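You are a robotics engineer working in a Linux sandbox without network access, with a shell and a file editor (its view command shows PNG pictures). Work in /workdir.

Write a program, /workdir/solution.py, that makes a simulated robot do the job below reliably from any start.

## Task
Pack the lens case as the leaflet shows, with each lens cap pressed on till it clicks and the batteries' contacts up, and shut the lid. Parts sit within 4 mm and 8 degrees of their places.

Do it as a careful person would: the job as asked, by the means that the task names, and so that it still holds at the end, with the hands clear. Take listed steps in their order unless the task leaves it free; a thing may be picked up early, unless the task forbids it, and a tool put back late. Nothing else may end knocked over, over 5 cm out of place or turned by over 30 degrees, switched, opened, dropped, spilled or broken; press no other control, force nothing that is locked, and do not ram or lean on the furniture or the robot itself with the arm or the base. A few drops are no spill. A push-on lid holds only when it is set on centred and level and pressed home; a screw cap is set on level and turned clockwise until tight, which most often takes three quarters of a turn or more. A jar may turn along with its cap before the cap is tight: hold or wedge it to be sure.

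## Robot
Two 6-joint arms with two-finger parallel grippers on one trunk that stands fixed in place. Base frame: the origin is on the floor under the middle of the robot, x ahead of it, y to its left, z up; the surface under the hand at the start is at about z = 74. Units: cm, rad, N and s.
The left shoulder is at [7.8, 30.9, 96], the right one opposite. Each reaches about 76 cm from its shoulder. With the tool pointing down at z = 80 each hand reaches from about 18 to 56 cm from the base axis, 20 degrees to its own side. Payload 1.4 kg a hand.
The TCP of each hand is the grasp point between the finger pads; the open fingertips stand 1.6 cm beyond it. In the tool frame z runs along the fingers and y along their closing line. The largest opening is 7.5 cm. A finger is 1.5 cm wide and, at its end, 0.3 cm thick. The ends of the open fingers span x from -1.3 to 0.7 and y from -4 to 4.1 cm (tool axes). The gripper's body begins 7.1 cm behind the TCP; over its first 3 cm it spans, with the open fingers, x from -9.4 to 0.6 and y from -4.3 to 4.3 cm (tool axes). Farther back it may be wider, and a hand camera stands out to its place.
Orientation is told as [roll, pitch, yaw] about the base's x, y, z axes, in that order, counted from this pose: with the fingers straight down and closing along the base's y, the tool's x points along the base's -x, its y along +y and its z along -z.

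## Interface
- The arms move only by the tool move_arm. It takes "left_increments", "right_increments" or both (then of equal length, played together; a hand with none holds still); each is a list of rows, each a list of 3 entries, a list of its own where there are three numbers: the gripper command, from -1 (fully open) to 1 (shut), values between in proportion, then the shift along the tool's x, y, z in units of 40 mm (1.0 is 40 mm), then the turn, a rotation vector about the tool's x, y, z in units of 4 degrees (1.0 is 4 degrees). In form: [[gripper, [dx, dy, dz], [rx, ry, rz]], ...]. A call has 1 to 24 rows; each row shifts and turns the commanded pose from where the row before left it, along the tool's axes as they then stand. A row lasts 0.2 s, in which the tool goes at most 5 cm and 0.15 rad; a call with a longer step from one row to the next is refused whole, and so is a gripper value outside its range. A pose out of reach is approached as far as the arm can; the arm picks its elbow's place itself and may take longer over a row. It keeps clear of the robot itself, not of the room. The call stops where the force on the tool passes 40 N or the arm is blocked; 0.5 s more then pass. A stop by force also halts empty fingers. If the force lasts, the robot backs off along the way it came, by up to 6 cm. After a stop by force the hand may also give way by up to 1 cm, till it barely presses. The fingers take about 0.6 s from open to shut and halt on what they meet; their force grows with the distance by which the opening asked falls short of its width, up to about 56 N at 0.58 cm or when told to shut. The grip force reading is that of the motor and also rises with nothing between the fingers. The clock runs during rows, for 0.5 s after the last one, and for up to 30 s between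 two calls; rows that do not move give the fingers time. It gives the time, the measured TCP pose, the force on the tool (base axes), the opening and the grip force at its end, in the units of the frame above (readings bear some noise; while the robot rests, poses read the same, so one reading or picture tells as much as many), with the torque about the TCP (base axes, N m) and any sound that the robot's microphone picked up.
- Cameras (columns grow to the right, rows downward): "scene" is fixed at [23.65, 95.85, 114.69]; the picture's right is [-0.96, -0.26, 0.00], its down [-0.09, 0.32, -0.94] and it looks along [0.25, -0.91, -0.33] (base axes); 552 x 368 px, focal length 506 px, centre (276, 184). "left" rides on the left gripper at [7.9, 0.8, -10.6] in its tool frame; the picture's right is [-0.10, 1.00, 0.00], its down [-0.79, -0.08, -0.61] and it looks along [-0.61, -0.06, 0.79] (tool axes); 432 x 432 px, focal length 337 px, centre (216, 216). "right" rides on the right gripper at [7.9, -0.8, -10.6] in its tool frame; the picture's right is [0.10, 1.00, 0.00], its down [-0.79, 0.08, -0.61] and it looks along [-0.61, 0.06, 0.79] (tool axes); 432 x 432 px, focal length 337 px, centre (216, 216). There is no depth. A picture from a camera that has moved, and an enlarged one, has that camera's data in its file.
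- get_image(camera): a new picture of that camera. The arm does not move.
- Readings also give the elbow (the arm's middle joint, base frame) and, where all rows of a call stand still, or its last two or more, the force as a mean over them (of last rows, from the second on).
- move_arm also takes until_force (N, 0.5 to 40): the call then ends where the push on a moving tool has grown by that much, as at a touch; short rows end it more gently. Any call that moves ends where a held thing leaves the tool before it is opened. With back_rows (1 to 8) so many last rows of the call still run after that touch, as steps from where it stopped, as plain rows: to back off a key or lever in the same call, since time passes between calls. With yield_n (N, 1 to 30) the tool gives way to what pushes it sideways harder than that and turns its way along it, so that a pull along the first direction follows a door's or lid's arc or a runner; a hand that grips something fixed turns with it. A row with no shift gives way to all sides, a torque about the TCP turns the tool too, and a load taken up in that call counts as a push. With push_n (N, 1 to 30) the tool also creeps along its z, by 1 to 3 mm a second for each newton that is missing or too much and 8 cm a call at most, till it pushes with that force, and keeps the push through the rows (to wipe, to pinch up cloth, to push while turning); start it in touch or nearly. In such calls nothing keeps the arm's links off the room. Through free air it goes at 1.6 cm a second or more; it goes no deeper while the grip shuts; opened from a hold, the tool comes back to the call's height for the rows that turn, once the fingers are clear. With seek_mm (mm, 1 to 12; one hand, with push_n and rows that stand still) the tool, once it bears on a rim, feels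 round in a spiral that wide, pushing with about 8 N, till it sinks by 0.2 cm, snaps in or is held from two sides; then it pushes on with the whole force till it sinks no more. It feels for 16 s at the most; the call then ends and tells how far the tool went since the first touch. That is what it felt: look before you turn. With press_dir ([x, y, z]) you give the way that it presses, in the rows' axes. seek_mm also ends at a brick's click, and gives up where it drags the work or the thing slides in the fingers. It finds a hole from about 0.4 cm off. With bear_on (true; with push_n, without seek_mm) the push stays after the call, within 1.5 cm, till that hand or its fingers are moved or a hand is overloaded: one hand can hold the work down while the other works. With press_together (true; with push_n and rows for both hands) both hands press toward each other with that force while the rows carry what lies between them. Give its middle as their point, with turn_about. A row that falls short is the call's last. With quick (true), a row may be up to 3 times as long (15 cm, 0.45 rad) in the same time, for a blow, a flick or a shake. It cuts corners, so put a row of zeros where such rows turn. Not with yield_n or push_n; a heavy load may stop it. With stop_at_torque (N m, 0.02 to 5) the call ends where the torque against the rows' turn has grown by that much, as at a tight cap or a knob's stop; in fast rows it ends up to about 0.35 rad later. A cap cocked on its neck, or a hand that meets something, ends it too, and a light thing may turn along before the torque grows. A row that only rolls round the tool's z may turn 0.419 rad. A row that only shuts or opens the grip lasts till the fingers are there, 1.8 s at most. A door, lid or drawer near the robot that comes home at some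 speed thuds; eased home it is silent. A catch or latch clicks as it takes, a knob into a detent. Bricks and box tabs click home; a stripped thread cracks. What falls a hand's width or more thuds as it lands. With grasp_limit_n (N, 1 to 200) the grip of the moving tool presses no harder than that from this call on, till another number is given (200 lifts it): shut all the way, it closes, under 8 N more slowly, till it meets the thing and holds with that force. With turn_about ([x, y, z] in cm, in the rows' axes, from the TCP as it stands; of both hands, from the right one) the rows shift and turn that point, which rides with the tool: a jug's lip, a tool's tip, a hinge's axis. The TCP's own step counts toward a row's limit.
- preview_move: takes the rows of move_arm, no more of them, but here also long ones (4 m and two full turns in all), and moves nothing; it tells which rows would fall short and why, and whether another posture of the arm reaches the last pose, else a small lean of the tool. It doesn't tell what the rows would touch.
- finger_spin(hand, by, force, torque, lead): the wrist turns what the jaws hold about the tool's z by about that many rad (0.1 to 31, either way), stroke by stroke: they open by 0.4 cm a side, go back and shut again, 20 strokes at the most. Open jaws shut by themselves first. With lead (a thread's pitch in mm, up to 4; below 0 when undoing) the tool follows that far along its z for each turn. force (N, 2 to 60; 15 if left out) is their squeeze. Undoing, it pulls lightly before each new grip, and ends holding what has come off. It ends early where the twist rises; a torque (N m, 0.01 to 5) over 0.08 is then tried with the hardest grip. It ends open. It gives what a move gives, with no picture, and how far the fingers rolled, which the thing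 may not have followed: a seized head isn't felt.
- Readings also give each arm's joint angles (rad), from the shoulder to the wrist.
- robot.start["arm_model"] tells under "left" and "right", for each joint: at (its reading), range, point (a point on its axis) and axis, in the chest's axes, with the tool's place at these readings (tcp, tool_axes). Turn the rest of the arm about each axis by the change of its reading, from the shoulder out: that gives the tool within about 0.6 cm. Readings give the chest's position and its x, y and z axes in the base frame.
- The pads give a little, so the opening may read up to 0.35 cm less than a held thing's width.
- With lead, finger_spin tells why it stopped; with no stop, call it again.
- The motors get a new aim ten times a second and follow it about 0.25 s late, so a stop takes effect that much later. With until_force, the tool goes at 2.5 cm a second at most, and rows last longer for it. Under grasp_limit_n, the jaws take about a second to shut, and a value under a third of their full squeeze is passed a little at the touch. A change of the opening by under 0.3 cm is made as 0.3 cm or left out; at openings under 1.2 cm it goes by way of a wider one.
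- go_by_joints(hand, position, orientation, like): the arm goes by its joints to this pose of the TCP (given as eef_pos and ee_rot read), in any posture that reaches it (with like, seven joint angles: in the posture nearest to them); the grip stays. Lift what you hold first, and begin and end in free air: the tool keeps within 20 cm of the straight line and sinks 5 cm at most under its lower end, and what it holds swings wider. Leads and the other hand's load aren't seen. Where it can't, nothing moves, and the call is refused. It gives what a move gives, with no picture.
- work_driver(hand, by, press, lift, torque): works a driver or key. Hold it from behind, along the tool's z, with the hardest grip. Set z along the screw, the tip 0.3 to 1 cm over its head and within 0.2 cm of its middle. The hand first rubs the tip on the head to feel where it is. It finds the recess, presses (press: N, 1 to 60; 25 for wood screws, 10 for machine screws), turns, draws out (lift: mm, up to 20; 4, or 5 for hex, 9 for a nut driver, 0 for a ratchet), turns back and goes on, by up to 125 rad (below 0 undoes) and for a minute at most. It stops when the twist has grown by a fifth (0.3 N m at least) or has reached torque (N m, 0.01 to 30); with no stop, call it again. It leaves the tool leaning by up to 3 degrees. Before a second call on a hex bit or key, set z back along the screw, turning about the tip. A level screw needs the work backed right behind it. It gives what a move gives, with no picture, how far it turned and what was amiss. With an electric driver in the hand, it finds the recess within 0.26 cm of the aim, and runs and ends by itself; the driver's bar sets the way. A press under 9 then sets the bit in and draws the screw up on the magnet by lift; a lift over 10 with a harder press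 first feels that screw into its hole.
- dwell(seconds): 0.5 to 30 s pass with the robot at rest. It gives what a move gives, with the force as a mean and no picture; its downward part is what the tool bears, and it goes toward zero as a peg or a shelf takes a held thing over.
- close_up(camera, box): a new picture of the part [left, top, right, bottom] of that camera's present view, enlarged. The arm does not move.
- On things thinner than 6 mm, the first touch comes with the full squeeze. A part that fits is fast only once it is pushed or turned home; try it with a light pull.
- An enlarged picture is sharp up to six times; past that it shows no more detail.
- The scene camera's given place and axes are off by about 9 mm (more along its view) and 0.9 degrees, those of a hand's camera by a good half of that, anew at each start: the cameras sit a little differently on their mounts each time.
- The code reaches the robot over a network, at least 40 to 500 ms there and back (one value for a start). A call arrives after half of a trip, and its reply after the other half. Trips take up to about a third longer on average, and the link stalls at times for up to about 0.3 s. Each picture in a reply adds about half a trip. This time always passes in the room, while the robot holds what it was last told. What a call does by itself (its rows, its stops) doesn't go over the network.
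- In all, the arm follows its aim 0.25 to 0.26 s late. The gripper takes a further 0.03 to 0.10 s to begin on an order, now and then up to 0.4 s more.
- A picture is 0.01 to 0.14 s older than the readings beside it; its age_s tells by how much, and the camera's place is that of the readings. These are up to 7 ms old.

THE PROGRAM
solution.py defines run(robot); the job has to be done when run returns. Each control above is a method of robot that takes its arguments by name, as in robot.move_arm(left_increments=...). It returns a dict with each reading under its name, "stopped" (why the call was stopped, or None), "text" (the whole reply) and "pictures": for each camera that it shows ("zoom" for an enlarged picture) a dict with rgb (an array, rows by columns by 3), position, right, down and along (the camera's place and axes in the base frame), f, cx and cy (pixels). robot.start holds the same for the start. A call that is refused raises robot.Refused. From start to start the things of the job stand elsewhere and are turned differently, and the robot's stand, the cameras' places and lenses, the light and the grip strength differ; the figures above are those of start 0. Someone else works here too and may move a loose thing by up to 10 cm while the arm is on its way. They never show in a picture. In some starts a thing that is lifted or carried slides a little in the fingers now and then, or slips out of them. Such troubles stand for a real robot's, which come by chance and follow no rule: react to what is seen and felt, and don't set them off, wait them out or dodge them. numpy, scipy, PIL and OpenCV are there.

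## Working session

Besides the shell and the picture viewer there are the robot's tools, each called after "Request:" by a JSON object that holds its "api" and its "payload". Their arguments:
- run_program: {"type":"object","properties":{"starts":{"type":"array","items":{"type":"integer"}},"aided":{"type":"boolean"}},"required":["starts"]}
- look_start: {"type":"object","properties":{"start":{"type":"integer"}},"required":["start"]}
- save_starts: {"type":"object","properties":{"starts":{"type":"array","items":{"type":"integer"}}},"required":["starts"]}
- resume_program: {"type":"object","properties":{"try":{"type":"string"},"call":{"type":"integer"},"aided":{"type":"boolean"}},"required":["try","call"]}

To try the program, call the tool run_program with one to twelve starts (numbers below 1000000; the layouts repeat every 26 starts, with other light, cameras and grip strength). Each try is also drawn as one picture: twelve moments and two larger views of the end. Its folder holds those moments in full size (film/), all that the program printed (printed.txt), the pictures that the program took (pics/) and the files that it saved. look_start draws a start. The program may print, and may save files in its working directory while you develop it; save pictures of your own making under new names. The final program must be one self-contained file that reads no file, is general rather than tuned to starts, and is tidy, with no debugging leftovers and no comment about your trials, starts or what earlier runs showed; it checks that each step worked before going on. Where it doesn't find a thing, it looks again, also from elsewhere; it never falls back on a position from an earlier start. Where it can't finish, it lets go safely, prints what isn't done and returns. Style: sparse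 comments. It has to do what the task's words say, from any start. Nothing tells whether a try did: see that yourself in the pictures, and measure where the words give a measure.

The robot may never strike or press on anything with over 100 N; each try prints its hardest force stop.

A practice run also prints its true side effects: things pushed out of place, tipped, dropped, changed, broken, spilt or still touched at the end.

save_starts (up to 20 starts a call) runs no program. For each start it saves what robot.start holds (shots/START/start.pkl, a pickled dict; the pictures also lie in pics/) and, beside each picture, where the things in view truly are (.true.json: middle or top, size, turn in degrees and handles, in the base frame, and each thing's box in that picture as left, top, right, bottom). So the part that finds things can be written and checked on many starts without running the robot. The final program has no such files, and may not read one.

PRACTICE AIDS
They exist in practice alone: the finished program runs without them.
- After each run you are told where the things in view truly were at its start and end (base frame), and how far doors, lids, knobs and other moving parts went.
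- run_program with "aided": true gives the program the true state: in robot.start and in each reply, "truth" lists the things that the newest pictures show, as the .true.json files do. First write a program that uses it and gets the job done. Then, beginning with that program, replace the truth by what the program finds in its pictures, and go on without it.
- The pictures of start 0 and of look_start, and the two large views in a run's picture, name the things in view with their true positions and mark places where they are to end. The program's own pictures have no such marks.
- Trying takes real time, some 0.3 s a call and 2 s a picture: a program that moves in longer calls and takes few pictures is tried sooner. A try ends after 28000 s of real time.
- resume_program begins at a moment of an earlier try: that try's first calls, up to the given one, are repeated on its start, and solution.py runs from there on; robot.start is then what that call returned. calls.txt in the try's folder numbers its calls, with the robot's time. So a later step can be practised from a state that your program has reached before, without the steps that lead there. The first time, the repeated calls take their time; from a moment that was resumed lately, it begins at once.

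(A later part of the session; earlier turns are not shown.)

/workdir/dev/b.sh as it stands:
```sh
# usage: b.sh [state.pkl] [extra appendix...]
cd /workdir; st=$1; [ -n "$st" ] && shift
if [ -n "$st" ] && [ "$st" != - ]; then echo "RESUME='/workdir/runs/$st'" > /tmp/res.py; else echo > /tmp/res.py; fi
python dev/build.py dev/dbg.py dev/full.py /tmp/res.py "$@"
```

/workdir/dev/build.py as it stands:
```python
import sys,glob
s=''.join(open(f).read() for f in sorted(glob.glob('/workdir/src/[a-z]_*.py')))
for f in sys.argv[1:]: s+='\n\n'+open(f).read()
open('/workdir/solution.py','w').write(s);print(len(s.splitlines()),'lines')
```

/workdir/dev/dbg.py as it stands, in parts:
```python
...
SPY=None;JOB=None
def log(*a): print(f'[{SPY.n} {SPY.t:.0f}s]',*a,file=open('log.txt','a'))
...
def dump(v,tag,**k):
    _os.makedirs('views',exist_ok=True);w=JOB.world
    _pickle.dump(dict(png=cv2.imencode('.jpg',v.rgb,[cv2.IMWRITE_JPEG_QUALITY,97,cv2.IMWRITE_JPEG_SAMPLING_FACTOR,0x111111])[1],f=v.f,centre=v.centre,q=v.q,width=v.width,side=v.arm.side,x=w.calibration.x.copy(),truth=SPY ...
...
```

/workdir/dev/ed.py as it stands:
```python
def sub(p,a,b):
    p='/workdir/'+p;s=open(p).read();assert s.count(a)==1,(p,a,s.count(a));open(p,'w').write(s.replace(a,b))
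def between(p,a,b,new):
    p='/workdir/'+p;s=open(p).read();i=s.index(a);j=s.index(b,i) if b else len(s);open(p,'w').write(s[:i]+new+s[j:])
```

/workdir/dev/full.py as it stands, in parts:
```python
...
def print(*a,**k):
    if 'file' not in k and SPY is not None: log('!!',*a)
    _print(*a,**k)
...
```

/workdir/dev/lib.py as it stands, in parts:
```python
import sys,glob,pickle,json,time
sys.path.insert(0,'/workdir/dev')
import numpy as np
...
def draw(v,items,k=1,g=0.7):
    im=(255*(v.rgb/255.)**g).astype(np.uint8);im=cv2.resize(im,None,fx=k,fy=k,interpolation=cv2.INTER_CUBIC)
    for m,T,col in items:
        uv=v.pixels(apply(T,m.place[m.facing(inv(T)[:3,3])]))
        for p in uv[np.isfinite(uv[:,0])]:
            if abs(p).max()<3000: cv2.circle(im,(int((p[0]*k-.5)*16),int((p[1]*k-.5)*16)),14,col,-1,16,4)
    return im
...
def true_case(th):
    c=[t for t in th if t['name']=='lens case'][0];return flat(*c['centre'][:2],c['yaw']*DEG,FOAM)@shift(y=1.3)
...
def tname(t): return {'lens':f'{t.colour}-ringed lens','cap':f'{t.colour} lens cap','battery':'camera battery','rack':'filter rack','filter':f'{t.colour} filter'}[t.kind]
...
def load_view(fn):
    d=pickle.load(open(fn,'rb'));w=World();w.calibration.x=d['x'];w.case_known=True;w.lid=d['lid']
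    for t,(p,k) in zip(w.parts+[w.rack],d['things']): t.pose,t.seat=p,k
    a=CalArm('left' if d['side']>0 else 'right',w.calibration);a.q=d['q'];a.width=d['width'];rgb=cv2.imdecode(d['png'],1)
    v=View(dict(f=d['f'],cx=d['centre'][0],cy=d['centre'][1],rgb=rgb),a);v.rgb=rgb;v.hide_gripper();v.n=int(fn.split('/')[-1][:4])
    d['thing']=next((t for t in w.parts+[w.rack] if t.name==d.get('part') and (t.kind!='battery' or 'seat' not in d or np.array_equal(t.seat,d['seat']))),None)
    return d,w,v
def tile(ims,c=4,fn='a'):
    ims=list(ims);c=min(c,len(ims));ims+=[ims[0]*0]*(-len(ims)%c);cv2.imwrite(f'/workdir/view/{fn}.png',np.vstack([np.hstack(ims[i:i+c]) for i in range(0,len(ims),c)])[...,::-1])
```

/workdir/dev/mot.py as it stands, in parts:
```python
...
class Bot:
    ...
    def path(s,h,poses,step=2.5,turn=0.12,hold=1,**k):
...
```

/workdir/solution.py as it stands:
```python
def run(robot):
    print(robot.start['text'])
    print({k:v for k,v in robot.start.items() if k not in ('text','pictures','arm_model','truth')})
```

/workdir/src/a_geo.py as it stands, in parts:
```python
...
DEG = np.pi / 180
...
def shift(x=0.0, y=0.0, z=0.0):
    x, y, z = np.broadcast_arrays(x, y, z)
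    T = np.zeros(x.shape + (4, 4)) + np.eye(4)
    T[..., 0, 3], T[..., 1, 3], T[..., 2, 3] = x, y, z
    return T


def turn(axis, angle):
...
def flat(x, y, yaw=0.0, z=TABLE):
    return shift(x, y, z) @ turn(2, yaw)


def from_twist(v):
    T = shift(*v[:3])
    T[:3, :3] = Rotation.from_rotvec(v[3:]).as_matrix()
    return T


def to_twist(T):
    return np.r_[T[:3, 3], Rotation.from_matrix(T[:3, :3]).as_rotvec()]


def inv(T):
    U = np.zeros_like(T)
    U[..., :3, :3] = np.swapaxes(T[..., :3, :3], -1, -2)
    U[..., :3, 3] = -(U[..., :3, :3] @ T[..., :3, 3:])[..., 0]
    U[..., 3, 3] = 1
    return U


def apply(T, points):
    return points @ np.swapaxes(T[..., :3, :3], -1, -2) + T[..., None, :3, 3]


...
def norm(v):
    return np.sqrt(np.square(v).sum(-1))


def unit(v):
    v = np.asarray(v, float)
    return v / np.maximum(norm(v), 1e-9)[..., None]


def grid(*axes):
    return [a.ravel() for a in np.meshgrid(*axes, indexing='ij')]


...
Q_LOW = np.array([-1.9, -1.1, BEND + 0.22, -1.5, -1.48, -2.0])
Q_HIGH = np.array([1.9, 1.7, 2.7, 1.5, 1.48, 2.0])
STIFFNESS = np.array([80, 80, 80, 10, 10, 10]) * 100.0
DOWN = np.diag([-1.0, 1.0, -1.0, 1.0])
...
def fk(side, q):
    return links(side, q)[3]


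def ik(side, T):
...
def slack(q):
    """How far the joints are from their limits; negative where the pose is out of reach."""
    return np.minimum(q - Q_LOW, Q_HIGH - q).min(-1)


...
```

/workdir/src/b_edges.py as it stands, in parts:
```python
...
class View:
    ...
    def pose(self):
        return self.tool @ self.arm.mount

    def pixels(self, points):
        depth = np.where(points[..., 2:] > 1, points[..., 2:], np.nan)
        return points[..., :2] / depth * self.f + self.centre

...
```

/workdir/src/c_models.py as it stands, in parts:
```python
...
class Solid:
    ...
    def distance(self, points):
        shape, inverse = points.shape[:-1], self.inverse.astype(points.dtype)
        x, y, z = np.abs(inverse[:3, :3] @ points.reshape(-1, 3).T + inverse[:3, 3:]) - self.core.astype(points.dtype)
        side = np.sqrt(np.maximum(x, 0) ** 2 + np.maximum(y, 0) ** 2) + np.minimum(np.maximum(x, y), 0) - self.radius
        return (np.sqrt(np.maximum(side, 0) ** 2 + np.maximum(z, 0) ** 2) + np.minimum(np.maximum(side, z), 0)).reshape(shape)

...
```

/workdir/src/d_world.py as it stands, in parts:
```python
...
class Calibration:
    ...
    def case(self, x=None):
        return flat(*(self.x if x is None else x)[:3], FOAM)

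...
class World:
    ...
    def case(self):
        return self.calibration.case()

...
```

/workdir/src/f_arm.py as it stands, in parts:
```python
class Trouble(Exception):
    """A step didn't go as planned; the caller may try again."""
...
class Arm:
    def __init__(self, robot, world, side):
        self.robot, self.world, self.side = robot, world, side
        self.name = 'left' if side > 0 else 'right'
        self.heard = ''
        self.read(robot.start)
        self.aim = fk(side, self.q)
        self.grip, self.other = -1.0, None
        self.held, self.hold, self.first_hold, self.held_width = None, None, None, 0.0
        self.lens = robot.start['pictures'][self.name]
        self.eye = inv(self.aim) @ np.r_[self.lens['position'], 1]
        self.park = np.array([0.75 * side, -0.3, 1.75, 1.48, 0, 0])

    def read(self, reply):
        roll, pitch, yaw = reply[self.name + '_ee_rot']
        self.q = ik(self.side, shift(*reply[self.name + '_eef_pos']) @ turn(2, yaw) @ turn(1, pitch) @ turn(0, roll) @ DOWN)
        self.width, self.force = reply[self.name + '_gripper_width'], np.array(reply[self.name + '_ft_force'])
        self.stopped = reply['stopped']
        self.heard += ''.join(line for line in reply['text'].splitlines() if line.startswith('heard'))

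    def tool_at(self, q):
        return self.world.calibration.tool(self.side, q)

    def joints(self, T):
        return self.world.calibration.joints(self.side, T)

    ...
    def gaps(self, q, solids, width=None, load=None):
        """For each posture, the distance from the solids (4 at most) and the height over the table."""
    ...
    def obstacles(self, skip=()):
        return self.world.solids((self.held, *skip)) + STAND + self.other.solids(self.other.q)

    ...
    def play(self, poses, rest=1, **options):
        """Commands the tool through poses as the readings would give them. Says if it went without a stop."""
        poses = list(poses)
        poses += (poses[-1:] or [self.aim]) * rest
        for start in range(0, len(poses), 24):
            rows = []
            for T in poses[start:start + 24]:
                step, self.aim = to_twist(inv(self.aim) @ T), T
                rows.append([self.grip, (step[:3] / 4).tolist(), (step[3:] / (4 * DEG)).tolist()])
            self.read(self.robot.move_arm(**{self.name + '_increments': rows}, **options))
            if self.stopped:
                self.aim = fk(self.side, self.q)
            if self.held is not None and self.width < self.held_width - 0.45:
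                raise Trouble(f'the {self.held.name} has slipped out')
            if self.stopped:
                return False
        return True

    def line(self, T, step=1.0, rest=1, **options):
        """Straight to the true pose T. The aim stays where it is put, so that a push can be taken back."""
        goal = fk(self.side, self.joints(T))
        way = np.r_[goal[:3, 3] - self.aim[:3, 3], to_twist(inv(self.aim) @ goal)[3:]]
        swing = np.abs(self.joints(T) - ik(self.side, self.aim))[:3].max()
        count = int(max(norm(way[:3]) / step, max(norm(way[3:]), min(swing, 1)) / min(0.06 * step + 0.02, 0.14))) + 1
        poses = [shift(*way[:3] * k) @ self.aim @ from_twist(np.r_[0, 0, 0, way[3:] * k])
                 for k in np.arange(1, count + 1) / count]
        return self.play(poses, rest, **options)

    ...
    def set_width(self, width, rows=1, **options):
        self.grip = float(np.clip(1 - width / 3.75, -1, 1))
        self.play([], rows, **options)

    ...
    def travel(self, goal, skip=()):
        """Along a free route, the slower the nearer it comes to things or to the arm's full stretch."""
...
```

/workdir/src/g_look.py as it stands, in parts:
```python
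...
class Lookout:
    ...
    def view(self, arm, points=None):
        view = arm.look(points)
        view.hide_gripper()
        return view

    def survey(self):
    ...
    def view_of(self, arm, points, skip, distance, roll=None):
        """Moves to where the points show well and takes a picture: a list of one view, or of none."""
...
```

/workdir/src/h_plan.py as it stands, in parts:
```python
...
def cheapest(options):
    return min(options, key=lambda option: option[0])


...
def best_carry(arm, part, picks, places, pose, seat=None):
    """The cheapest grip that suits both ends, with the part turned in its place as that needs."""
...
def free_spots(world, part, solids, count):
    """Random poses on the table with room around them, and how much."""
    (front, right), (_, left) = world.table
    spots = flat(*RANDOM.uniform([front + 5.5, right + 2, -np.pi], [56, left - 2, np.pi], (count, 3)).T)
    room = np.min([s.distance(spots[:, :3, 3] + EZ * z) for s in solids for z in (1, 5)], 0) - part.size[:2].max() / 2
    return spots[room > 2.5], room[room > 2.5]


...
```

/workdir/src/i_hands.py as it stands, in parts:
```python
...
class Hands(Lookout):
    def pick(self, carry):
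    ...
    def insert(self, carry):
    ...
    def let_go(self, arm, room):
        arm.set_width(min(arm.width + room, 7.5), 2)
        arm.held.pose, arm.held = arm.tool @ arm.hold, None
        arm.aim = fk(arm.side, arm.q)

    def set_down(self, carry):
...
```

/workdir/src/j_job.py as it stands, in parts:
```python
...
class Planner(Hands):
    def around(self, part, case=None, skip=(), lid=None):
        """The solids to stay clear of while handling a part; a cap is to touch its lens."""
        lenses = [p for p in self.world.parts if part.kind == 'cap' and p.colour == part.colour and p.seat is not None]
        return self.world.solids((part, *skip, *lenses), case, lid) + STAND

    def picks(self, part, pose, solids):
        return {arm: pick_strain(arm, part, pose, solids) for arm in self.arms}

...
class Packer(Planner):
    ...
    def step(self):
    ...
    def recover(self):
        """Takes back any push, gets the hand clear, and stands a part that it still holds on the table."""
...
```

```bash
cd /workdir; for x in "028_start0 141" "028_start1 407" "028_start5 133" "031_start8 269" "034_start21 466"; do set -- $x; echo "== $1"; awk -v n=$2 '$1>=n-7 && $1<=n+1' runs/$1/trace.txt | cut -c1-130; awk -F'[][ ]' -v n=$2 '{k=$2+0} k>=n-14 && k<=n+60' runs/$1/log.txt | grep -v "hold s\|TEXT\|STOP" | cut -c1-170 | head -9; done
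```

```text
== 028_start0
134 260.9 left 19 at [57.4   9.89 83.92] off [-0.15  0.24  0.07] F [-4.3  1.8  0.4] w 5.8 {}
136 262.4 left 3 at [58.04  9.5  82.16] off [ 0.19 -0.    0.03] F [ 5.2 -1.2  0.6] w 5.8 {}
137 263.8 left 4 at [58.2   9.27 80.55] off [ 0.05 -0.01  0.14] F [0.1 0.2 0.8] w 5.8 {}
138 264.6 left 1 at [58.19  9.27 80.55] off [ 0.03 -0.01  0.1 ] F [0.2 0.2 0.1] w 5.8 {}
139 265.4 left 1 at [58.19  9.28 80.38] off [ 0.06 -0.01  0.03] F [0.3 0.3 1. ] w 5.8 {}
140 268.0 left 6 at [58.24  9.25 80.34] off [ 0.05 -0.03 -0.05] F [-0.5 -0.5  0.7] w 4.03 {}
141 270.4 left 6 at [58.2   9.57 82.33] off [-0.04  0.32 -0.52] F [ 7.  -2.7 -0.4] w 0.69 {}
142 271.4 left 2 at [58.13  9.49 82.1 ] off [-0.07 -0.09 -0.23] F [ 0.1 -0.4  0. ] w 0.0 {}
[131 250s]   refit yellow cap m1.00 s1.00 moved [-0.2  -0.03  0.17]
[131 250s] MOVE green lens left tilt 24 cost 4.4 from [58.51  8.95] err 0.28 aside [43.03 25.31]
[135 261s]   refit green lens m0.77 s0.93 moved [-0.01  0.08  0.07]
[141 270s] !! the green lens has slipped out
[141 270s] RECOVER
[149 283s]   refit green lens m0.83 s0.94 moved [-0.13  0.41  0.22]
[149 283s]   search True [] leaflet True
[149 283s] MOVE lid right 108 0.8 [ 13.   -17.6    1.57   0.     0.    -0.6    0.58  -1.57]
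[160 308s]   lid 108.0 [108.0]
== 028_start1
400 667.1 right 14 at [ 28.36 -44.28  82.52] off [ 0.04  0.02 -0.1 ] F [ 1.5 -0.2  0.3] w 6.4 {}
402 669.3 right 7 at [ 27.48 -47.02  77.57] off [ 0.06 -0.14  0.17] F [-0.2  0.5  0.2] w 6.4 {}
403 671.0 right 5 at [ 27.17 -47.66  75.62] off [-0.01 -0.03 -0.03] F [0.6 1.3 1. ] w 6.4 {}
404 673.1 right 6 at [ 27.13 -47.67  75.54] off [-0.04 -0.02 -0.07] F [1.2 0.9 0.6] w 4.58 {}
405 674.9 right 6 at [ 26.93 -47.63  77.71] off [-0.21  0.04 -0.35] F [ 0.9  0.3 -3. ] w 4.58 {}
407 682.1 right 24 at [ 38.95 -38.29  85.01] off [-0.59 -6.56 -1.26] F [-0.3 -0.9 -0.5] w 0.0 {}
408 683.1 right 2 at [ 38.95 -38.29  85.01] off [ 0. -0.  0.] F [ 0.2  0.7 -0.4] w 0.0 {}
[393 649s]   IN True h -0.33 [-0.2 -0.7 10.3] TRUE [0.12 0.02 0.  ] yaw 0 tilt [1]
[397 655s]   seat 0.95 [0.08 0.08 0.3 ] TRUE [0.12 0.02 0.  ] yaw 0 tilt [0]
[397 655s] MOVE green cap right tilt 48 cost 7.0 from [ 27.1  -48.01] err 0.49 SEAT
[401 667s]   refit green cap m0.89 s0.90 moved [-0.18 -0.39  0.  ]
[407 682s] !! the green cap has slipped out
[407 682s] RECOVER
[416 700s]   refit green cap m0.90 s0.90 moved [ 0.18  0.07 -0.16]
[416 700s]   search True [] leaflet True
[416 700s] !! the green cap is out of reach
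== 028_start5
126 237.8 left 1 at [40.47 -4.68 84.22] off [-0.   -0.01  0.01] F [ 0.  -0.2 -1.1] w 5.41 {'grasp_limit_n': 40}
127 244.3 left 24 at [47.9  30.11 84.25] off [ 0.02 -0.1  -0.22] F [ 3.2  0.3 -0.8] w 5.41 {}
128 245.8 left 4 at [47.09 32.61 83.67] off [ 0.01 -0.17 -0.23] F [ 1.2  0.8 -0.3] w 5.41 {}
130 247.5 left 3 at [47.61 32.6  82.84] off [ 0.07 -0.03  0.53] F [ 0.4 -0.1  1.1] w 5.41 {}
131 248.6 left 2 at [47.45 32.68 82.27] off [-0.1   0.05 -0.04] F [-3.8 -0.3  0.7] w 5.41 {}
132 250.2 left 4 at [48.   32.66 80.62] off [-0.04  0.03  0.01] F [0.3 1.3 0.9] w 5.41 {}
133 251.5 left 6 at [48.12 32.7  80.47] off [ 0.11  0.04 -0.15] F [-2.3 -0.8  2.1] w 3.59 {}
134 253.4 left 6 at [47.47 32.63 82.19] off [-0.66 -0.07 -0.77] F [ 0.9 -0.2 -2.6] w 3.59 {}
[121 231s]   IN True h -0.03 [ 0.9 -1.1  2.3] TRUE [ 0.01 -0.04  0.  ] yaw 0 tilt [2]
[125 235s]   seat 0.98 [ 0.   -0.08  0.2 ] TRUE [ 0.01 -0.04  0.  ] yaw 0 tilt [0]
[125 235s] MOVE white lens left tilt 32 cost 2.9 from [48.67 32.78] err 0.4 SEAT
[129 246s]   refit white lens m0.98 s0.98 moved [-0.04 -0.15  0.21]
[139 264s]   sight unseen 0 est [-0.77  0.43  5.89] TRUE [-0.57  0.52  5.8 ] yaw 0 tilt [1]
[143 268s]   sight unseen 0 est [-0.32  0.    4.13] TRUE [0.02 0.21 4.  ] yaw 0 tilt [0]
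[146 275s]   IN False h 2.51 [0.6 0.8 2.9] TRUE [0.32 0.2  2.4 ] yaw 0 tilt [2]
[153 282s]   sight unseen 0 est [ 0.11 -0.19  3.92] TRUE [ 0.02 -0.09  3.9 ] yaw 0 tilt [1]
[158 292s]   IN True h 0.07 [ 0.3 -0.9  0. ] TRUE [0.12 0.   0.  ] yaw 0 tilt [0]
== 031_start8
262 588.7 right 24 at [ 46.48  15.15 101.97] off [-0.28 -0.01  0.89] F [3.4 4.  1.8] w 5.36 {}
263 591.8 right 11 at [32.34 29.29 84.39] off [-0.23  0.07  0.48] F [ -5.2 -10.7   0. ] w 5.36 {}
265 594.2 right 4 at [33.84 30.27 82.43] off [ 0.33 -0.    0.21] F [-1.4 -3.6  0.6] w 5.36 {}
266 595.2 right 1 at [33.68 30.3  82.37] off [0.09 0.02 0.09] F [0.2 0.8 0.7] w 5.36 {}
267 597.0 right 4 at [33.85 30.82 80.72] off [ 0.01 -0.07  0.05] F [0.5 2.5 0.4] w 5.36 {}
268 599.8 right 6 at [33.83 30.89 80.67] off [-0.02  0.07 -0.05] F [-0.8  1.3  0.7] w 3.56 {}
269 602.3 right 6 at [33.69 30.7  82.13] off [-0.14 -0.19 -1.04] F [ -4.8 -13.1   0.6] w 0.76 {}
270 603.5 right 2 at [33.85 30.61 82.11] off [ 0.16 -0.09 -0.02] F [0.7 1.5 0. ] w 0.0 {}
[259 576s]   refit white lens m0.78 s0.94 moved [-0.1  -0.01 -0.08]
[259 576s] MOVE white lens right tilt 48 cost 4.9 from [33.71 31.31] err 0.32 SEAT
[264 592s]   refit white lens m0.71 s0.88 moved [0.52 0.3  0.26]
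[269 602s] !! the white lens has slipped out
[269 602s] RECOVER
[278 619s]   refit white lens m0.71 s0.90 moved [-0.44 -0.5  -0.03]
[278 619s]   search True [] leaflet True
[278 619s] MOVE white lens right tilt 48 cost 5.0 from [33.48 30.27] err 0.19 SEAT
[283 634s]   refit white lens m0.68 s0.84 moved [0.23 0.6  0.33]
== 034_start21
459 945.3 right 16 at [ 30.73 -35.23  83.26] off [ 0.14 -0.02  0.46] F [ 0.6 -0.5  0.7] w 5.55 {}
461 947.5 right 3 at [ 30.77 -35.36  81.34] off [ 0.04  0.02 -0.03] F [0.8 0.4 0.5] w 5.55 {}
462 949.4 right 5 at [ 30.69 -35.26  79.31] off [-0.04  0.12  0.04] F [0.4 0.4 0.5] w 5.55 {}
463 952.3 right 6 at [ 30.64 -35.21  79.17] off [-0.05  0.05 -0.15] F [ 0.7 -0.7  0.9] w 3.75 {}
464 954.4 right 6 at [ 30.49 -35.31  81.19] off [-0.15 -0.1  -0.48] F [ 1.9 -0.3 -3.2] w 3.75 {}
466 958.6 right 19 at [ 38.37 -29.1   87.76] off [ -1.97 -26.96   0.87] F [0.2 0.8 0. ] w 0.0 {}
467 959.9 right 2 at [ 38.37 -29.11  87.76] off [-0.   -0.01  0.  ] F [ 0.   0.4 -0.2] w 0.0 {}
[453 934s]   IN True h -0.18 [-1.5 -1.   2.9] TRUE [0.14 0.07 0.  ] yaw 0 tilt [1, 0]
[457 939s]   seat 1.00 [ 0.08 -0.24  0.4 ] TRUE [0.04 0.07 0.  ] yaw 0 tilt [0, 0]
[457 939s] MOVE battery right tilt 0 cost 1.4 from [ 30.6 -35.2] err 0.19 SEAT
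[460 945s]   refit battery m1.00 s1.00 moved [ 0.13 -0.19 -0.02]
[466 959s] !! the battery has slipped out
[466 959s] RECOVER
[513 1090s]   search False [('battery', 'none')] leaflet True
[513 1090s] MOVE lid left 60 1.1 [-13.   -17.6    1.57  -0.6    0.    -0.6    0.58   1.57]
[526 1118s]   lid 61.9 [61.3]
```

```bash
cd /workdir; cat dev/ed.py; grep -n "\.aim = " src/*.py | wc -l; cat > /tmp/e.py <<'EOF'
import sys;sys.path.insert(0,'/workdir/dev')
from ed import *
import re
sub('src/a_geo.py',"STIFFNESS =","Q_SPARE = np.array([0.3, 0.3, 0.17, 0.028, 0.045, 0.05])\nSTIFFNESS =")
sub('src/f_arm.py',"""        self.aim = fk(side, self.q)
        self.grip, self.other""","""        self.command = fk(side, self.q)
        self.take_up()
        self.grip, self.other""")
sub('src/f_arm.py',"""        self.stopped = reply['stopped']
""","""        self.stopped, self.fell_short = reply['stopped'], 'out of reach' in reply['text']
""")
sub('src/f_arm.py',"""    def tool_at(self, q):""",'''    def take_up(self):
        """Counts the posture as the aim; the command's lead over it makes up for the joints' sag and friction."""
        self.aim, self.lead = fk(self.side, self.q), np.clip(ik(self.side, self.command) - self.q, -0.15, 0.15)
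        self.command = fk(self.side, np.clip(self.q + self.lead, Q_LOW - Q_SPARE, Q_HIGH + Q_SPARE))

    def tool_at(self, q):''')
between('src/f_arm.py',"            rows = []\n            for T in poses[start","    def line(self",'''            rows = []
            for self.aim in poses[start:start + 24]:
                T = fk(self.side, np.clip(ik(self.side, self.aim) + self.lead, Q_LOW - Q_SPARE, Q_HIGH + Q_SPARE))
                step, self.command = to_twist(inv(self.command) @ T), T
                rows.append([self.grip, (step[:3] / 4).tolist(), (step[3:] / (4 * DEG)).tolist()])
            self.read(self.robot.move_arm(**{self.name + '_increments': rows}, **options))
            self.fell_short |= not self.stopped and norm((fk(self.side, self.q) - self.aim)[:3, 3]) > 6
            if self.stopped or self.fell_short:
                self.command = fk(self.side, self.q + self.lead * self.fell_short)
                self.take_up()
            if self.held is not None and self.width < self.held_width - 0.45:
                raise Trouble(f'the {self.held.name} has slipped out')
            if self.stopped or self.fell_short:
                return False
        return True

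''')
for f in ('src/f_arm.py','src/i_hands.py'):
    s=open('/workdir/'+f).read()
    s=s.replace("self.aim = fk(self.side, self.q)\n","self.take_up()\n").replace("arm.aim = fk(arm.side, arm.q)\n","arm.take_up()\n")
    open('/workdir/'+f,'w').write(s)
EOF
python /tmp/e.py; grep -n "take_up" src/*.py; sed -n '/def play/,/def line/p' src/f_arm.py
```

```text
def sub(p,a,b):
    p='/workdir/'+p;s=open(p).read();assert s.count(a)==1,(p,a,s.count(a));open(p,'w').write(s.replace(a,b))
def between(p,a,b,new):
    p='/workdir/'+p;s=open(p).read();i=s.index(a);j=s.index(b,i) if b else len(s);open(p,'w').write(s[:i]+new+s[j:])
9
src/f_arm.py:18:        self.take_up()
src/f_arm.py:32:    def take_up(self):
src/f_arm.py:98:                self.take_up()
src/f_arm.py:119:        self.take_up()
src/f_arm.py:136:        self.take_up()
src/f_arm.py:210:        self.take_up()
src/f_arm.py:219:            self.take_up()
src/i_hands.py:164:        arm.take_up()
src/i_hands.py:219:        arm.take_up()
    def play(self, poses, rest=1, **options):
        """Commands the tool through poses as the readings would give them. Says if it went without a stop."""
        poses = list(poses)
        poses += (poses[-1:] or [self.aim]) * rest
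        for start in range(0, len(poses), 24):
            rows = []
            for self.aim in poses[start:start + 24]:
                T = fk(self.side, np.clip(ik(self.side, self.aim) + self.lead, Q_LOW - Q_SPARE, Q_HIGH + Q_SPARE))
                step, self.command = to_twist(inv(self.command) @ T), T
                rows.append([self.grip, (step[:3] / 4).tolist(), (step[3:] / (4 * DEG)).tolist()])
            self.read(self.robot.move_arm(**{self.name + '_increments': rows}, **options))
            self.fell_short |= not self.stopped and norm((fk(self.side, self.q) - self.aim)[:3, 3]) > 6
            if self.stopped or self.fell_short:
                self.command = fk(self.side, self.q + self.lead * self.fell_short)
                self.take_up()
            if self.held is not None and self.width < self.held_width - 0.45:
                raise Trouble(f'the {self.held.name} has slipped out')
            if self.stopped or self.fell_short:
                return False
        return True

    def line(self, T, step=1.0, rest=1, **options):
```

```bash
cd /workdir; cat > /tmp/e.py <<'EOF'
import sys;sys.path.insert(0,'/workdir/dev')
from ed import *
sub('src/f_arm.py',"""                T = fk(self.side, np.clip(ik(self.side, self.aim) + self.lead, Q_LOW - Q_SPARE, Q_HIGH + Q_SPARE))
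                step, self.command = to_twist(inv(self.command) @ T), T
""","""                step = to_twist(inv(self.command) @ self.command_for(ik(self.side, self.aim)))
                step /= max(1, norm(step[:3]) / 4.9, norm(step[3:]) / 0.148)
                self.command = self.command @ from_twist(step)
""")
sub('src/f_arm.py',"""        self.command = fk(self.side, np.clip(self.q + self.lead, Q_LOW - Q_SPARE, Q_HIGH + Q_SPARE))
""","""
    def command_for(self, q):
        return fk(self.side, np.clip(q + self.lead, Q_LOW - Q_SPARE, Q_HIGH + Q_SPARE))
""")
sub('src/f_arm.py',"np.clip(ik(self.side, self.command) - self.q, -0.15, 0.15)","ik(self.side, self.command) - self.q")
sub('src/f_arm.py',"self.command = fk(self.side, self.q + self.lead * self.fell_short)","self.command = self.command_for(self.q) if self.fell_short else fk(self.side, self.q)")
EOF
python /tmp/e.py; python - <<'EOF'
import sys,pickle,glob;sys.path.insert(0,'/workdir/dev')
print(open('/workdir/dev/lib.py').read())
print(sorted(glob.glob('/workdir/runs/033_start5/views/*fallen*')))
EOF
grep -n "DROPPED\|FALLEN\|fallen" runs/033_start5/log.txt | cut -c1-200 | head -30; tail -30 runs/033_start5/solution.py
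```

```text
import sys,glob,pickle,json,time
sys.path.insert(0,'/workdir/dev')
import numpy as np
from common import sheet,camR,load,loadpic
for _f in sorted(glob.glob('/workdir/src/[a-y]_*.py')): exec(compile(open(_f).read(),_f,'exec'))
np.set_printoptions(precision=3,suppress=True,linewidth=170)
SIDE={'left':1,'right':-1}
def rq(h,a):
    s=SIDE[h];return np.array([-s*a[0],a[1],a[3],a[4],-s*(a[5]-np.pi/2),-s*a[6]])
class FakeArm:
    def __init__(s,h): s.side=SIDE[h];s.name=h;s.dq=np.zeros(6);s.mount=camera_mount(s.side);s.q=np.zeros(6);s.width=7.5
    def tool_at(s,q): return fk(s.side,q+s.dq)
    def view(s,l):
        s.q=rq(s.name,l['read'][s.name+'_joint angles']);s.width=l['read'][s.name+'_gripper_width'];v=View(l['pic'],s);v.rgb=l['pic']['rgb'];return v
def draw(v,items,k=1,g=0.7):
    im=(255*(v.rgb/255.)**g).astype(np.uint8);im=cv2.resize(im,None,fx=k,fy=k,interpolation=cv2.INTER_CUBIC)
    for m,T,col in items:
        uv=v.pixels(apply(T,m.place[m.facing(inv(T)[:3,3])]))
        for p in uv[np.isfinite(uv[:,0])]:
            if abs(p).max()<3000: cv2.circle(im,(int((p[0]*k-.5)*16),int((p[1]*k-.5)*16)),14,col,-1,16,4)
    return im
def survey_log(s):
    f=glob.glob(f'/workdir/runs/009_start{s}/log.pkl')+glob.glob(f'/workdir/runs/011_start{s}/log.pkl')
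    return pickle.load(open(f[0],'rb')) if f else None
def truth_db():
    import os
    if os.path.exists('/workdir/dev/truth.json'): return {int(k):v for k,v in json.load(open('/workdir/dev/truth.json')).items()}
    D={}
    for s in range(26):
        th={}
        for t in load(s)[1]+[t for l in survey_log(s) or [] for t in l['truth']]: th[(t['name'],round(t['centre'][0]),round(t['centre'][1]))]=t
        D[s]=list(th.values())
    json.dump(D,open('/workdir/dev/truth.json','w'));return D
import copy
class CalArm(FakeArm):
    def __init__(s,h,cal): s.side=SIDE[h];s.name=h;s.cal=cal
    def tool_at(s,q): return s.cal.tool(s.side,q)
    @property
    def mount(s): return s.cal.mount(s.side)
def true_case(th):
    c=[t for t in th if t['name']=='lens case'][0];return flat(*c['centre'][:2],c['yaw']*DEG,FOAM)@shift(y=1.3)
def surveyed(s,verbose=False):
    A=survey_log(s);w=World();V=[];w.F=[]
    for h in('right','left'):
        a=CalArm(h,w.calibration);L=[a.view(l) for l in A if l['cam']==h];m=copy.copy(L[0]);m.log=np.mean([x.log for x in L],0)
        if not w.see_fingers(m): print('no fingers',h)
        for v in L: v.hide_gripper()
        V+=L;w.F.append(m)
    return w,V
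def tname(t): return {'lens':f'{t.colour}-ringed lens','cap':f'{t.colour} lens cap','battery':'camera battery','rack':'filter rack','filter':f'{t.colour} filter'}[t.kind]
def calibrated(s):
    w,V=surveyed(s);w.calibration.x,w.calibration.P,_=pickle.load(open(f'/tmp/cal{s}.pkl','rb'));w.case_known=True
    th=truth_db()[s];G=w.case@inv(true_case(th));T={}
    for t in th: T.setdefault(t['name'],[]).append(G@flat(*t['centre'][:2],t.get('yaw',0)*DEG))
    return w,V,T
def load_view(fn):
    d=pickle.load(open(fn,'rb'));w=World();w.calibration.x=d['x'];w.case_known=True;w.lid=d['lid']
    for t,(p,k) in zip(w.parts+[w.rack],d['things']): t.pose,t.seat=p,k
    a=CalArm('left' if d['side']>0 else 'right',w.calibration);a.q=d['q'];a.width=d['width'];rgb=cv2.imdecode(d['png'],1)
    v=View(dict(f=d['f'],cx=d['centre'][0],cy=d['centre'][1],rgb=rgb),a);v.rgb=rgb;v.hide_gripper();v.n=int(fn.split('/')[-1][:4])
    d['thing']=next((t for t in w.parts+[w.rack] if t.name==d.get('part') and (t.kind!='battery' or 'seat' not in d or np.array_equal(t.seat,d['seat']))),None)
    return d,w,v
def tile(ims,c=4,fn='a'):
    ims=list(ims);c=min(c,len(ims));ims+=[ims[0]*0]*(-len(ims)%c);cv2.imwrite(f'/workdir/view/{fn}.png',np.vstack([np.hstack(ims[i:i+c]) for i in range(0,len(ims),c)])[...,::-1])

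['/workdir/runs/033_start5/views/0085_fallen.pkl', '/workdir/runs/033_start5/views/0100_fallen.pkl', '/workdir/runs/033_start5/views/0117_fallen.pkl', '/workdir/runs/033_start5/views/0134_fallen.pkl', '/workdir/runs/033_start5/views/0136_fallen.pkl', '/workdir/runs/033_start5/views/0152_fallen.pkl', '/workdir/runs/033_start5/views/0169_fallen.pkl', '/workdir/runs/033_start5/views/0186_fallen.pkl', '/workdir/runs/033_start5/views/0220_fallen.pkl', '/workdir/runs/033_start5/views/0236_fallen.pkl', '/workdir/runs/033_start5/views/0238_fallen.pkl', '/workdir/runs/033_start5/views/0257_fallen.pkl', '/workdir/runs/033_start5/views/0277_fallen.pkl', '/workdir/runs/033_start5/views/0291_fallen.pkl', '/workdir/runs/033_start5/views/0293_fallen.pkl']
6:[81 169s] DROPPED red lens row 15 of 17 at [40.91  2.05 82.28] lean 1
12:[96 201s] DROPPED yellow lens row 24 of 25 at [40.74 -5.13 81.86] lean 0
18:[113 237s] DROPPED green lens row 18 of 19 at [ 41.04 -12.05  82.27] lean 1
24:[130 266s] DROPPED white lens row 5 of 31 at [48.4  27.39 84.32] lean 1
30:[148 299s] DROPPED red cap row 12 of 19 at [37.8  -2.7  85.15] lean 1
36:[165 332s] DROPPED yellow cap row 17 of 26 at [40.09 -8.13 85.71] lean 1
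42:[180 362s] DROPPED green cap row 13 of 21 at [ 39.89 -15.2   83.82] lean 0
49:[198 401s] DROPPED white cap row 24 of 31 at [ 44.28 -25.78  88.72] lean 1
55:[216 435s] DROPPED orange filter row 11 of 13 at [32.72  2.86 81.45] lean 0
61:[232 465s] DROPPED blue filter row 4 of 19 at [40.51 21.18 81.11] lean 0
68:[253 502s] DROPPED grey filter row 15 of 28 at [35.03  1.62 86.24] lean 0
74:[273 541s] DROPPED battery row 28 of 30 at [ 32.56 -18.94  81.56] lean 0
80:[287 566s] DROPPED battery row 3 of 14 at [ 33.92 -33.06  81.81] lean 0
DROP=lambda part:True
def _lk(s,points=None):
    p=s.robot.get_image(camera=s.name)['pictures'][s.name] if points is None else s.enlarge(points)
    d=(inv(fk(s.side,s.q))@np.r_[p['position'],1]-s.eye)[:3]
    print(SPY.n,s.name,'zoom' if points is not None else 'full',d,s.q,p.get('age_s'),file=open('still.txt','a'))
    return View(p,s)
Arm.look=_lk
def pack(s):
    global _rng
    s.survey();w=s.world;_rng=np.random.default_rng(int(abs(w.case[0,3])*100))
    for p in w.parts:
        if p.pose is None: continue
        try:
            so=s.around(p);c=s.direct(p,s.picks(p,p.pose,so),s.places(p,w.case,so),w.case)
            if c.cost>8: continue
            s.move=c;s.carry(c)
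        except Trouble as t:
            print(t);arm=c.arm
            if 'slipped' not in str(t): s.recover();continue
            at=arm.tool[:3,3];s.recover();arm.set_width(7.5,2);
            for dist in (28,20):
                tp=SPY.truth.get(tname(p));tp=min(tp,key=lambda x:norm(np.subtract(x['centre'],at)))
                c3=np.array(tp['centre']) if dist==20 else np.r_[at[:2],75]
                if c3[2]<70: break
                for v in s.view_of(arm,c3+np.c_[tuple(grid((-3,3),(-3,3),(0,)))],(),dist): dump(v,'fallen',part=p.name)
            tp=min(SPY.truth.get(tname(p)),key=lambda x:norm(np.subtract(x['centre'],at)))
            log('LANDED',p.name,tp['centre'],'tilt',tp['tilt'],'yaw',tp['yaw'],tp['foot_top_z'],'in case',(inv(true_case())@np.r_[tp['centre'],1])[:3],'rolled %.1f'%norm(np.subtract(tp['centre'][:2],at[:2])))
            p.pose=flat(*tp['centre'][:2],0,tp['foot_top_z'][0]) if tp['centre'][2]>70 else None
            if p.kind=='lens': p.seat=None
Packer.pack=pack
```

```bash
cd /workdir; grep LANDED runs/033_start5/log.txt | cut -c1-170; cat > dev/t.py <<'EOF'
from lib import *
ims=[]
for fn in sorted(glob.glob('/workdir/runs/033_start5/views/*fallen*')):
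    d,w,v=load_view(fn);n=tname(d['thing']);t=[x for x in d['truth'] if x['name']==n]
    if not t: print(fn,'not in view');continue
    t=max(t,key=lambda x:x['tilt'])
    if len(ims)in(3,9): print(t)
    G=w.case@inv(true_case([x for l in d['known'].values() for x in l]));c=apply(G,np.array([t['centre']]))
    uv=v.pixels(apply(inv(v.pose),c))[0].astype(int);im=draw(v,[]);im=cv2.copyMakeBorder(im,80,80,80,80,0)[uv[1]:uv[1]+160,uv[0]:uv[0]+160]
    im=cv2.resize(im,(300,300),interpolation=cv2.INTER_CUBIC);cv2.putText(im,f"{v.n} {d['part']} {t['tilt']}",(4,290),0,0.5,(255,255,0),1,16);ims.append(im)
tile(ims,5)
EOF
cd dev; python t.py
```

```text
[85 175s] LANDED red lens [39.6, 2.0, 78.7] tilt 55 yaw 6.0 [74.7, 82.7] in case [-10.31   4.18   0.9 ] rolled 1.1
[100 206s] LANDED yellow lens [39.3, -4.5, 78.9] tilt 44 yaw 24.0 [74.7, 83.2] in case [-3.81  3.77  1.1 ] rolled 1.6
[117 242s] LANDED green lens [40.2, -12.7, 79.1] tilt 21 yaw -24.0 [75.4, 82.7] in case [4.4  4.52 1.3 ] rolled 0.7
[136 274s] LANDED white lens [45.4, 37.2, 76.9] tilt 180 yaw -171.0 [74.0, 79.8] in case [-45.4   10.59  -0.9 ] rolled 10.4
[152 304s] LANDED red cap [32.8, -7.7, 78.3] tilt 180 yaw -125.0 [77.6, 79.0] in case [-0.73 -2.79  0.5 ] rolled 6.7
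[169 338s] LANDED yellow cap [37.7, -8.3, 79.9] tilt 137 yaw 77.0 [77.5, 82.3] in case [-0.04  2.1   2.1 ] rolled 2.0
[186 370s] LANDED green cap [39.2, -17.8, 78.3] tilt 0 yaw 153.0 [77.6, 79.0] in case [9.48 3.44 0.5 ] rolled 2.3
[200 403s] LANDED white cap [43.4, -21.0, 78.8] tilt 165 yaw 134.0 [77.4, 80.3] in case [12.76  7.58  1.  ] rolled 4.5
[220 440s] LANDED orange filter [32.7, 3.6, 80.1] tilt 0 yaw -85.0 [77.6, 82.6] in case [-12.03  -2.69   2.3 ] rolled 0.6
[238 474s] LANDED blue filter [35.7, 17.9, 74.4] tilt 90 yaw -167.0 [74.0, 74.8] in case [-26.27   0.56  -3.4 ] rolled 5.6
[257 509s] LANDED grey filter [34.3, 4.1, 78.8] tilt 83 yaw -84.0 [77.6, 80.0] in case [-12.5   -1.08   1.  ] rolled 2.6
[277 546s] LANDED battery [30.5, -19.3, 79.5] tilt 39 yaw -79.0 [76.4, 82.6] in case [10.83 -5.29  1.7 ] rolled 2.1
[293 573s] LANDED battery [32.3, -35.1, 76.6] tilt 0 yaw -121.0 [74.0, 79.2] in case [26.66 -3.77 -1.2 ] rolled 2.7
{'name': 'white-ringed lens', 'centre': [45.4, 37.2, 76.9], 'size': [4.3, 4.3, 5.8], 'yaw': -171.0, 'tilt': 180, 'foot_top_z': [74.0, 79.8]}
{'name': 'blue filter', 'centre': [35.7, 17.9, 74.4], 'size': [0.8, 5.0, 5.0], 'yaw': -167.0, 'tilt': 90, 'foot_top_z': [74.0, 74.8]}Traceback (most recent call last):
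  File "/workdir/dev/t.py", line 10, in <module>
    im=cv2.resize(im,(300,300),interpolation=cv2.INTER_CUBIC);cv2.putText(im,f"{v.n} {d['part']} {t['tilt']}",(4,290),0,0.5,(255,255,0),1,16);ims.append(im)
cv2.error: OpenCV(4.12.0) /io/opencv/modules/imgproc/src/resize.cpp:4208: error: (-215:Assertion failed) !ssize.empty() in function 'resize'
```

View /workdir/view/a.png

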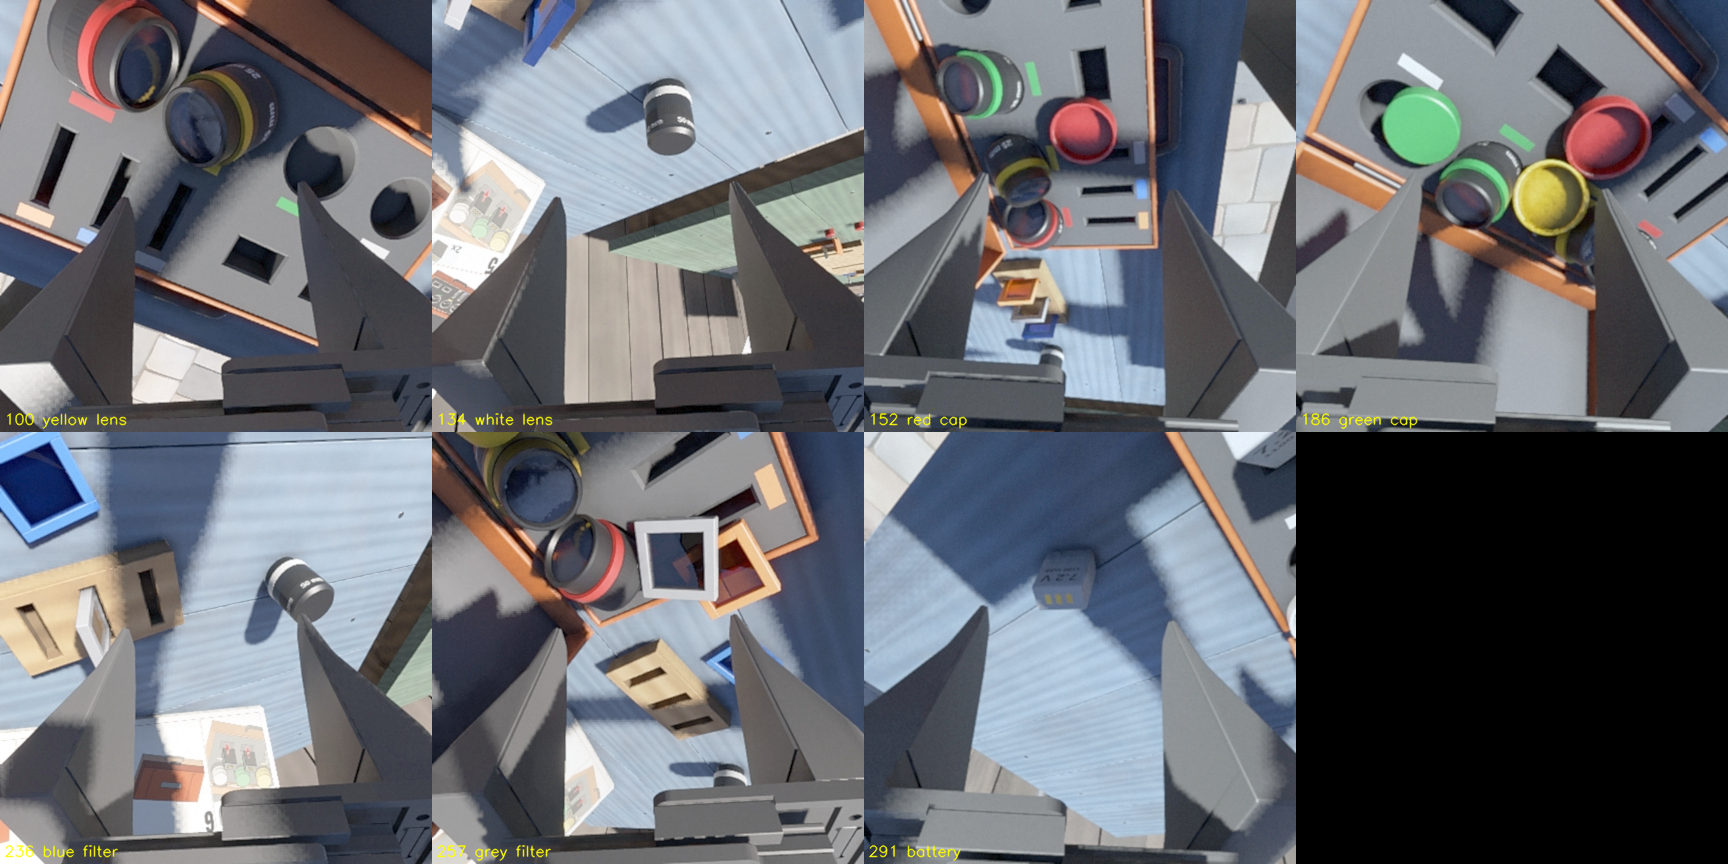

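```bash
cd /workdir; cat > /tmp/x.py <<'EOF'
def pack(s):
    s.survey();w=s.world;rng=np.random.default_rng(int(abs(w.case[0,3])*100))
    for p in w.parts:
        if p.pose is None: continue
        try:
            so=s.around(p);pk=s.picks(p,p.pose,so);best=None
            for spot in free_spots(w,p,so,1500)[0][:40]:
                there=s.picks(p,spot,so);c=cheapest(best_carry(a,p,pk[a],there[a],spot) for a in pk)
                room=min(x.distance(spot[:3,3]+EZ) for x in so);c=c._replace(cost=c.cost+25/room)
                best=c if best is None or c.cost<best.cost else best
            c=best
            if c.cost>12: continue
            s.move=c;s.pick(c);arm=c.arm
            for k in range(200):
                T=c.pose@shift(z=rng.uniform(3.5,7)+p.size[2]/2)@from_twist(np.r_[0,0,0,unit(np.r_[rng.normal(size=2),0])*rng.uniform(0.8,1.5)])@turn(2,rng.uniform(0,6.28))@shift(z=-p.size[2]/2)@inv(arm.hold);q=arm.joints(T)
                if slack(q)>0.1 and (arm.gaps(q,arm.obstacles(),load=arm.load)>[2,2]).all(): break
            arm.travel(q);s.let_go(arm,2.5);arm.set_width(7.5,6);p.pose=None;arm.go(shift(z=3)@arm.tool)
            at=c.pose[:3,3]
            for dist,half,zoom in ((30,6,0),(22,2.5,1),(20,2.5,1)):
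                tp=min(SPY.truth.get(tname(p)),key=lambda x:norm(np.subtract(x['centre'],at)))
                G=w.case@inv(true_case());c3=apply(G,np.array([tp['centre']]))[0] if zoom else at+EZ
                if c3[2]<70: break
                pts=c3+np.c_[tuple(grid((-half,half),(-half,half),(0,)))]
                for v in s.view_of(arm,pts,(),dist,rng.uniform(-1.5,1.5) if zoom else None):
                    dump(v,'fallen',part=p.name,at=at)
                    if zoom: dump(s.view(arm,c3+np.c_[tuple(grid((-4,4),(-4,4),(-1,1)))]),'fallzoom',part=p.name,at=at)
            tp=min(SPY.truth.get(tname(p)),key=lambda x:norm(np.subtract(x['centre'],at)))
            log('LANDED',p.name,tp['centre'],'tilt',tp['tilt'],'yaw',tp['yaw'],tp['foot_top_z'],'rolled %.1f'%norm(np.subtract(tp['centre'][:2],at[:2])))
            p.pose=G@flat(*tp['centre'][:2],0,tp['foot_top_z'][0]) if tp['centre'][2]>70 else None
            if p.kind=='filter': p.size=np.array([5,5,1.])
        except Trouble as t:
            print(t)
            try: s.recover()
            except Trouble as t: print(t)
Packer.pack=pack
EOF
bash dev/b.sh - /tmp/x.py
```

```text
2260 lines
```

Request:
{"api": "run_program", "payload": {"starts": [17], "aided": true}}

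```text
start 17: the program ran to its end; ended at 538 s after 302 calls; force stops 0; side effects: none; picture: runs/036_start17/film.png
truly, at the start (base frame, cm): lens case middle [47.9, 6.6, 75.9], turned 13.0 degrees; red-ringed lens middle [52.5, 51.3, 76.4], turned 87.0 degrees; yellow-ringed lens middle [32.0, 38.6, 76.6], turned 73.0 degrees; green-ringed lens middle [42.3, 24.0, 76.7], turned -1.0 degrees; white-ringed lens middle [48.6, 41.7, 76.9], turned 18.0 degrees; orange filter middle [58.6, 30.0, 77.1], turned -81.0 degrees; blue filter middle [57.3, 38.3, 77.1], turned -81.0 degrees; grey filter middle [58.0, 34.1, 77.1], turned -81.0 degrees; camera battery middle [55.3, -16.4, 76.6], turned -127.0 degrees; camera battery middle [48.9, -13.0, 76.6], turned -147.0 degrees; red lens cap middle [56.0, -27.4, 74.7], turned -2.0 degrees; yellow lens cap middle [39.9, -13.6, 74.7], turned -59.0 degrees; green lens cap middle [45.4, -26.4, 74.7], turned -27.0 degrees; white lens cap middle [33.5, -23.3, 74.7], turned -110.0 degrees; lens case lid middle [44.4, 22.1, 85.5], turned to 108.0 degrees (shut 0.0, open 108.0); filter rack middle [58.0, 34.1, 75.0], turned -81.0 degrees
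truly, at the end (base frame, cm): lens case middle [47.9, 6.6, 75.9], turned 13.0 degrees; red-ringed lens middle [36.6, 50.1, 76.4], turned -176.0 degrees; yellow-ringed lens middle [32.7, 32.1, 76.6], turned -159.0 degrees; green-ringed lens middle [42.3, 24.0, 76.7], turned -1.0 degrees; white-ringed lens middle [50.6, 49.4, 76.2], turned 146.0 degrees; orange filter middle [58.6, 30.0, 77.1], turned -81.0 degrees; blue filter middle [41.8, 34.3, 74.4], turned -113.0 degrees; grey filter middle [30.8, 44.3, 76.5], turned 36.0 degrees; camera battery middle [60.3, -2.0, 75.1], turned -44.0 degrees; camera battery middle [40.4, -12.0, 75.9], turned -35.0 degrees; red lens cap middle [55.8, -27.4, 74.7], turned -81.0 degrees; yellow lens cap middle [31.2, -9.5, 74.7], turned 15.0 degrees; green lens cap middle [45.8, -24.9, 74.7], turned 46.0 degrees; white lens cap middle [35.5, -22.0, 74.7], turned -126.0 degrees; lens case lid middle [44.4, 22.1, 85.5], turned to 108.0 degrees (shut 0.0, open 108.0)
truly, parts that move: lens case lid turns from 0 (shut) to 108 (open) degrees: 108 at the start, 108 to 108 on the way, 108 at the end
the battery has slipped out
```

```bash
cd /workdir; grep "LANDED\|!!" runs/036_start17/log.txt | cut -c1-170; cat > dev/t.py <<'EOF'
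from lib import *
ims=[]
for fn in sorted(glob.glob('/workdir/runs/036_start17/views/*fallzoom*')):
    d,w,v=load_view(fn);im=draw(v,[]);im=cv2.resize(im,(300,300),interpolation=cv2.INTER_AREA);cv2.putText(im,f"{v.n} {d['part']}",(4,290),0,0.5,(255,255,0),1,16);ims.append(im)
tile(ims,6)
EOF
cd dev; python t.py
```

```text
[88 164s] LANDED red lens [36.6, 50.1, 76.4] tilt 0 yaw -176.0 [74.0, 78.8] rolled 2.2
[109 198s] LANDED yellow lens [32.7, 32.1, 76.6] tilt 0 yaw -159.0 [74.0, 79.2] rolled 3.0
[130 236s] LANDED white lens [50.6, 49.4, 76.2] tilt 90 yaw 146.0 [73.4, 78.9] rolled 2.0
[153 278s] LANDED red cap [55.8, -27.4, 74.7] tilt 0 yaw -81.0 [74.0, 75.4] rolled 0.6
[176 312s] LANDED yellow cap [31.2, -9.5, 74.7] tilt 0 yaw 15.0 [74.0, 75.4] rolled 2.8
[197 347s] LANDED green cap [45.8, -24.9, 74.7] tilt 0 yaw 46.0 [74.0, 75.4] rolled 2.7
[218 383s] LANDED white cap [35.5, -22.0, 74.7] tilt 0 yaw -126.0 [74.0, 75.4] rolled 1.8
[240 425s] LANDED blue filter [41.8, 34.3, 74.4] tilt 90 yaw -113.0 [74.0, 74.8] rolled 6.3
[261 462s] LANDED grey filter [30.8, 44.3, 76.5] tilt 90 yaw 36.0 [74.0, 79.0] rolled 3.6
[287 510s] LANDED battery [40.4, -12.0, 75.9] tilt 90 yaw -35.0 [74.0, 77.8] rolled 4.2
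[297 529s] !! the battery has slipped out
```

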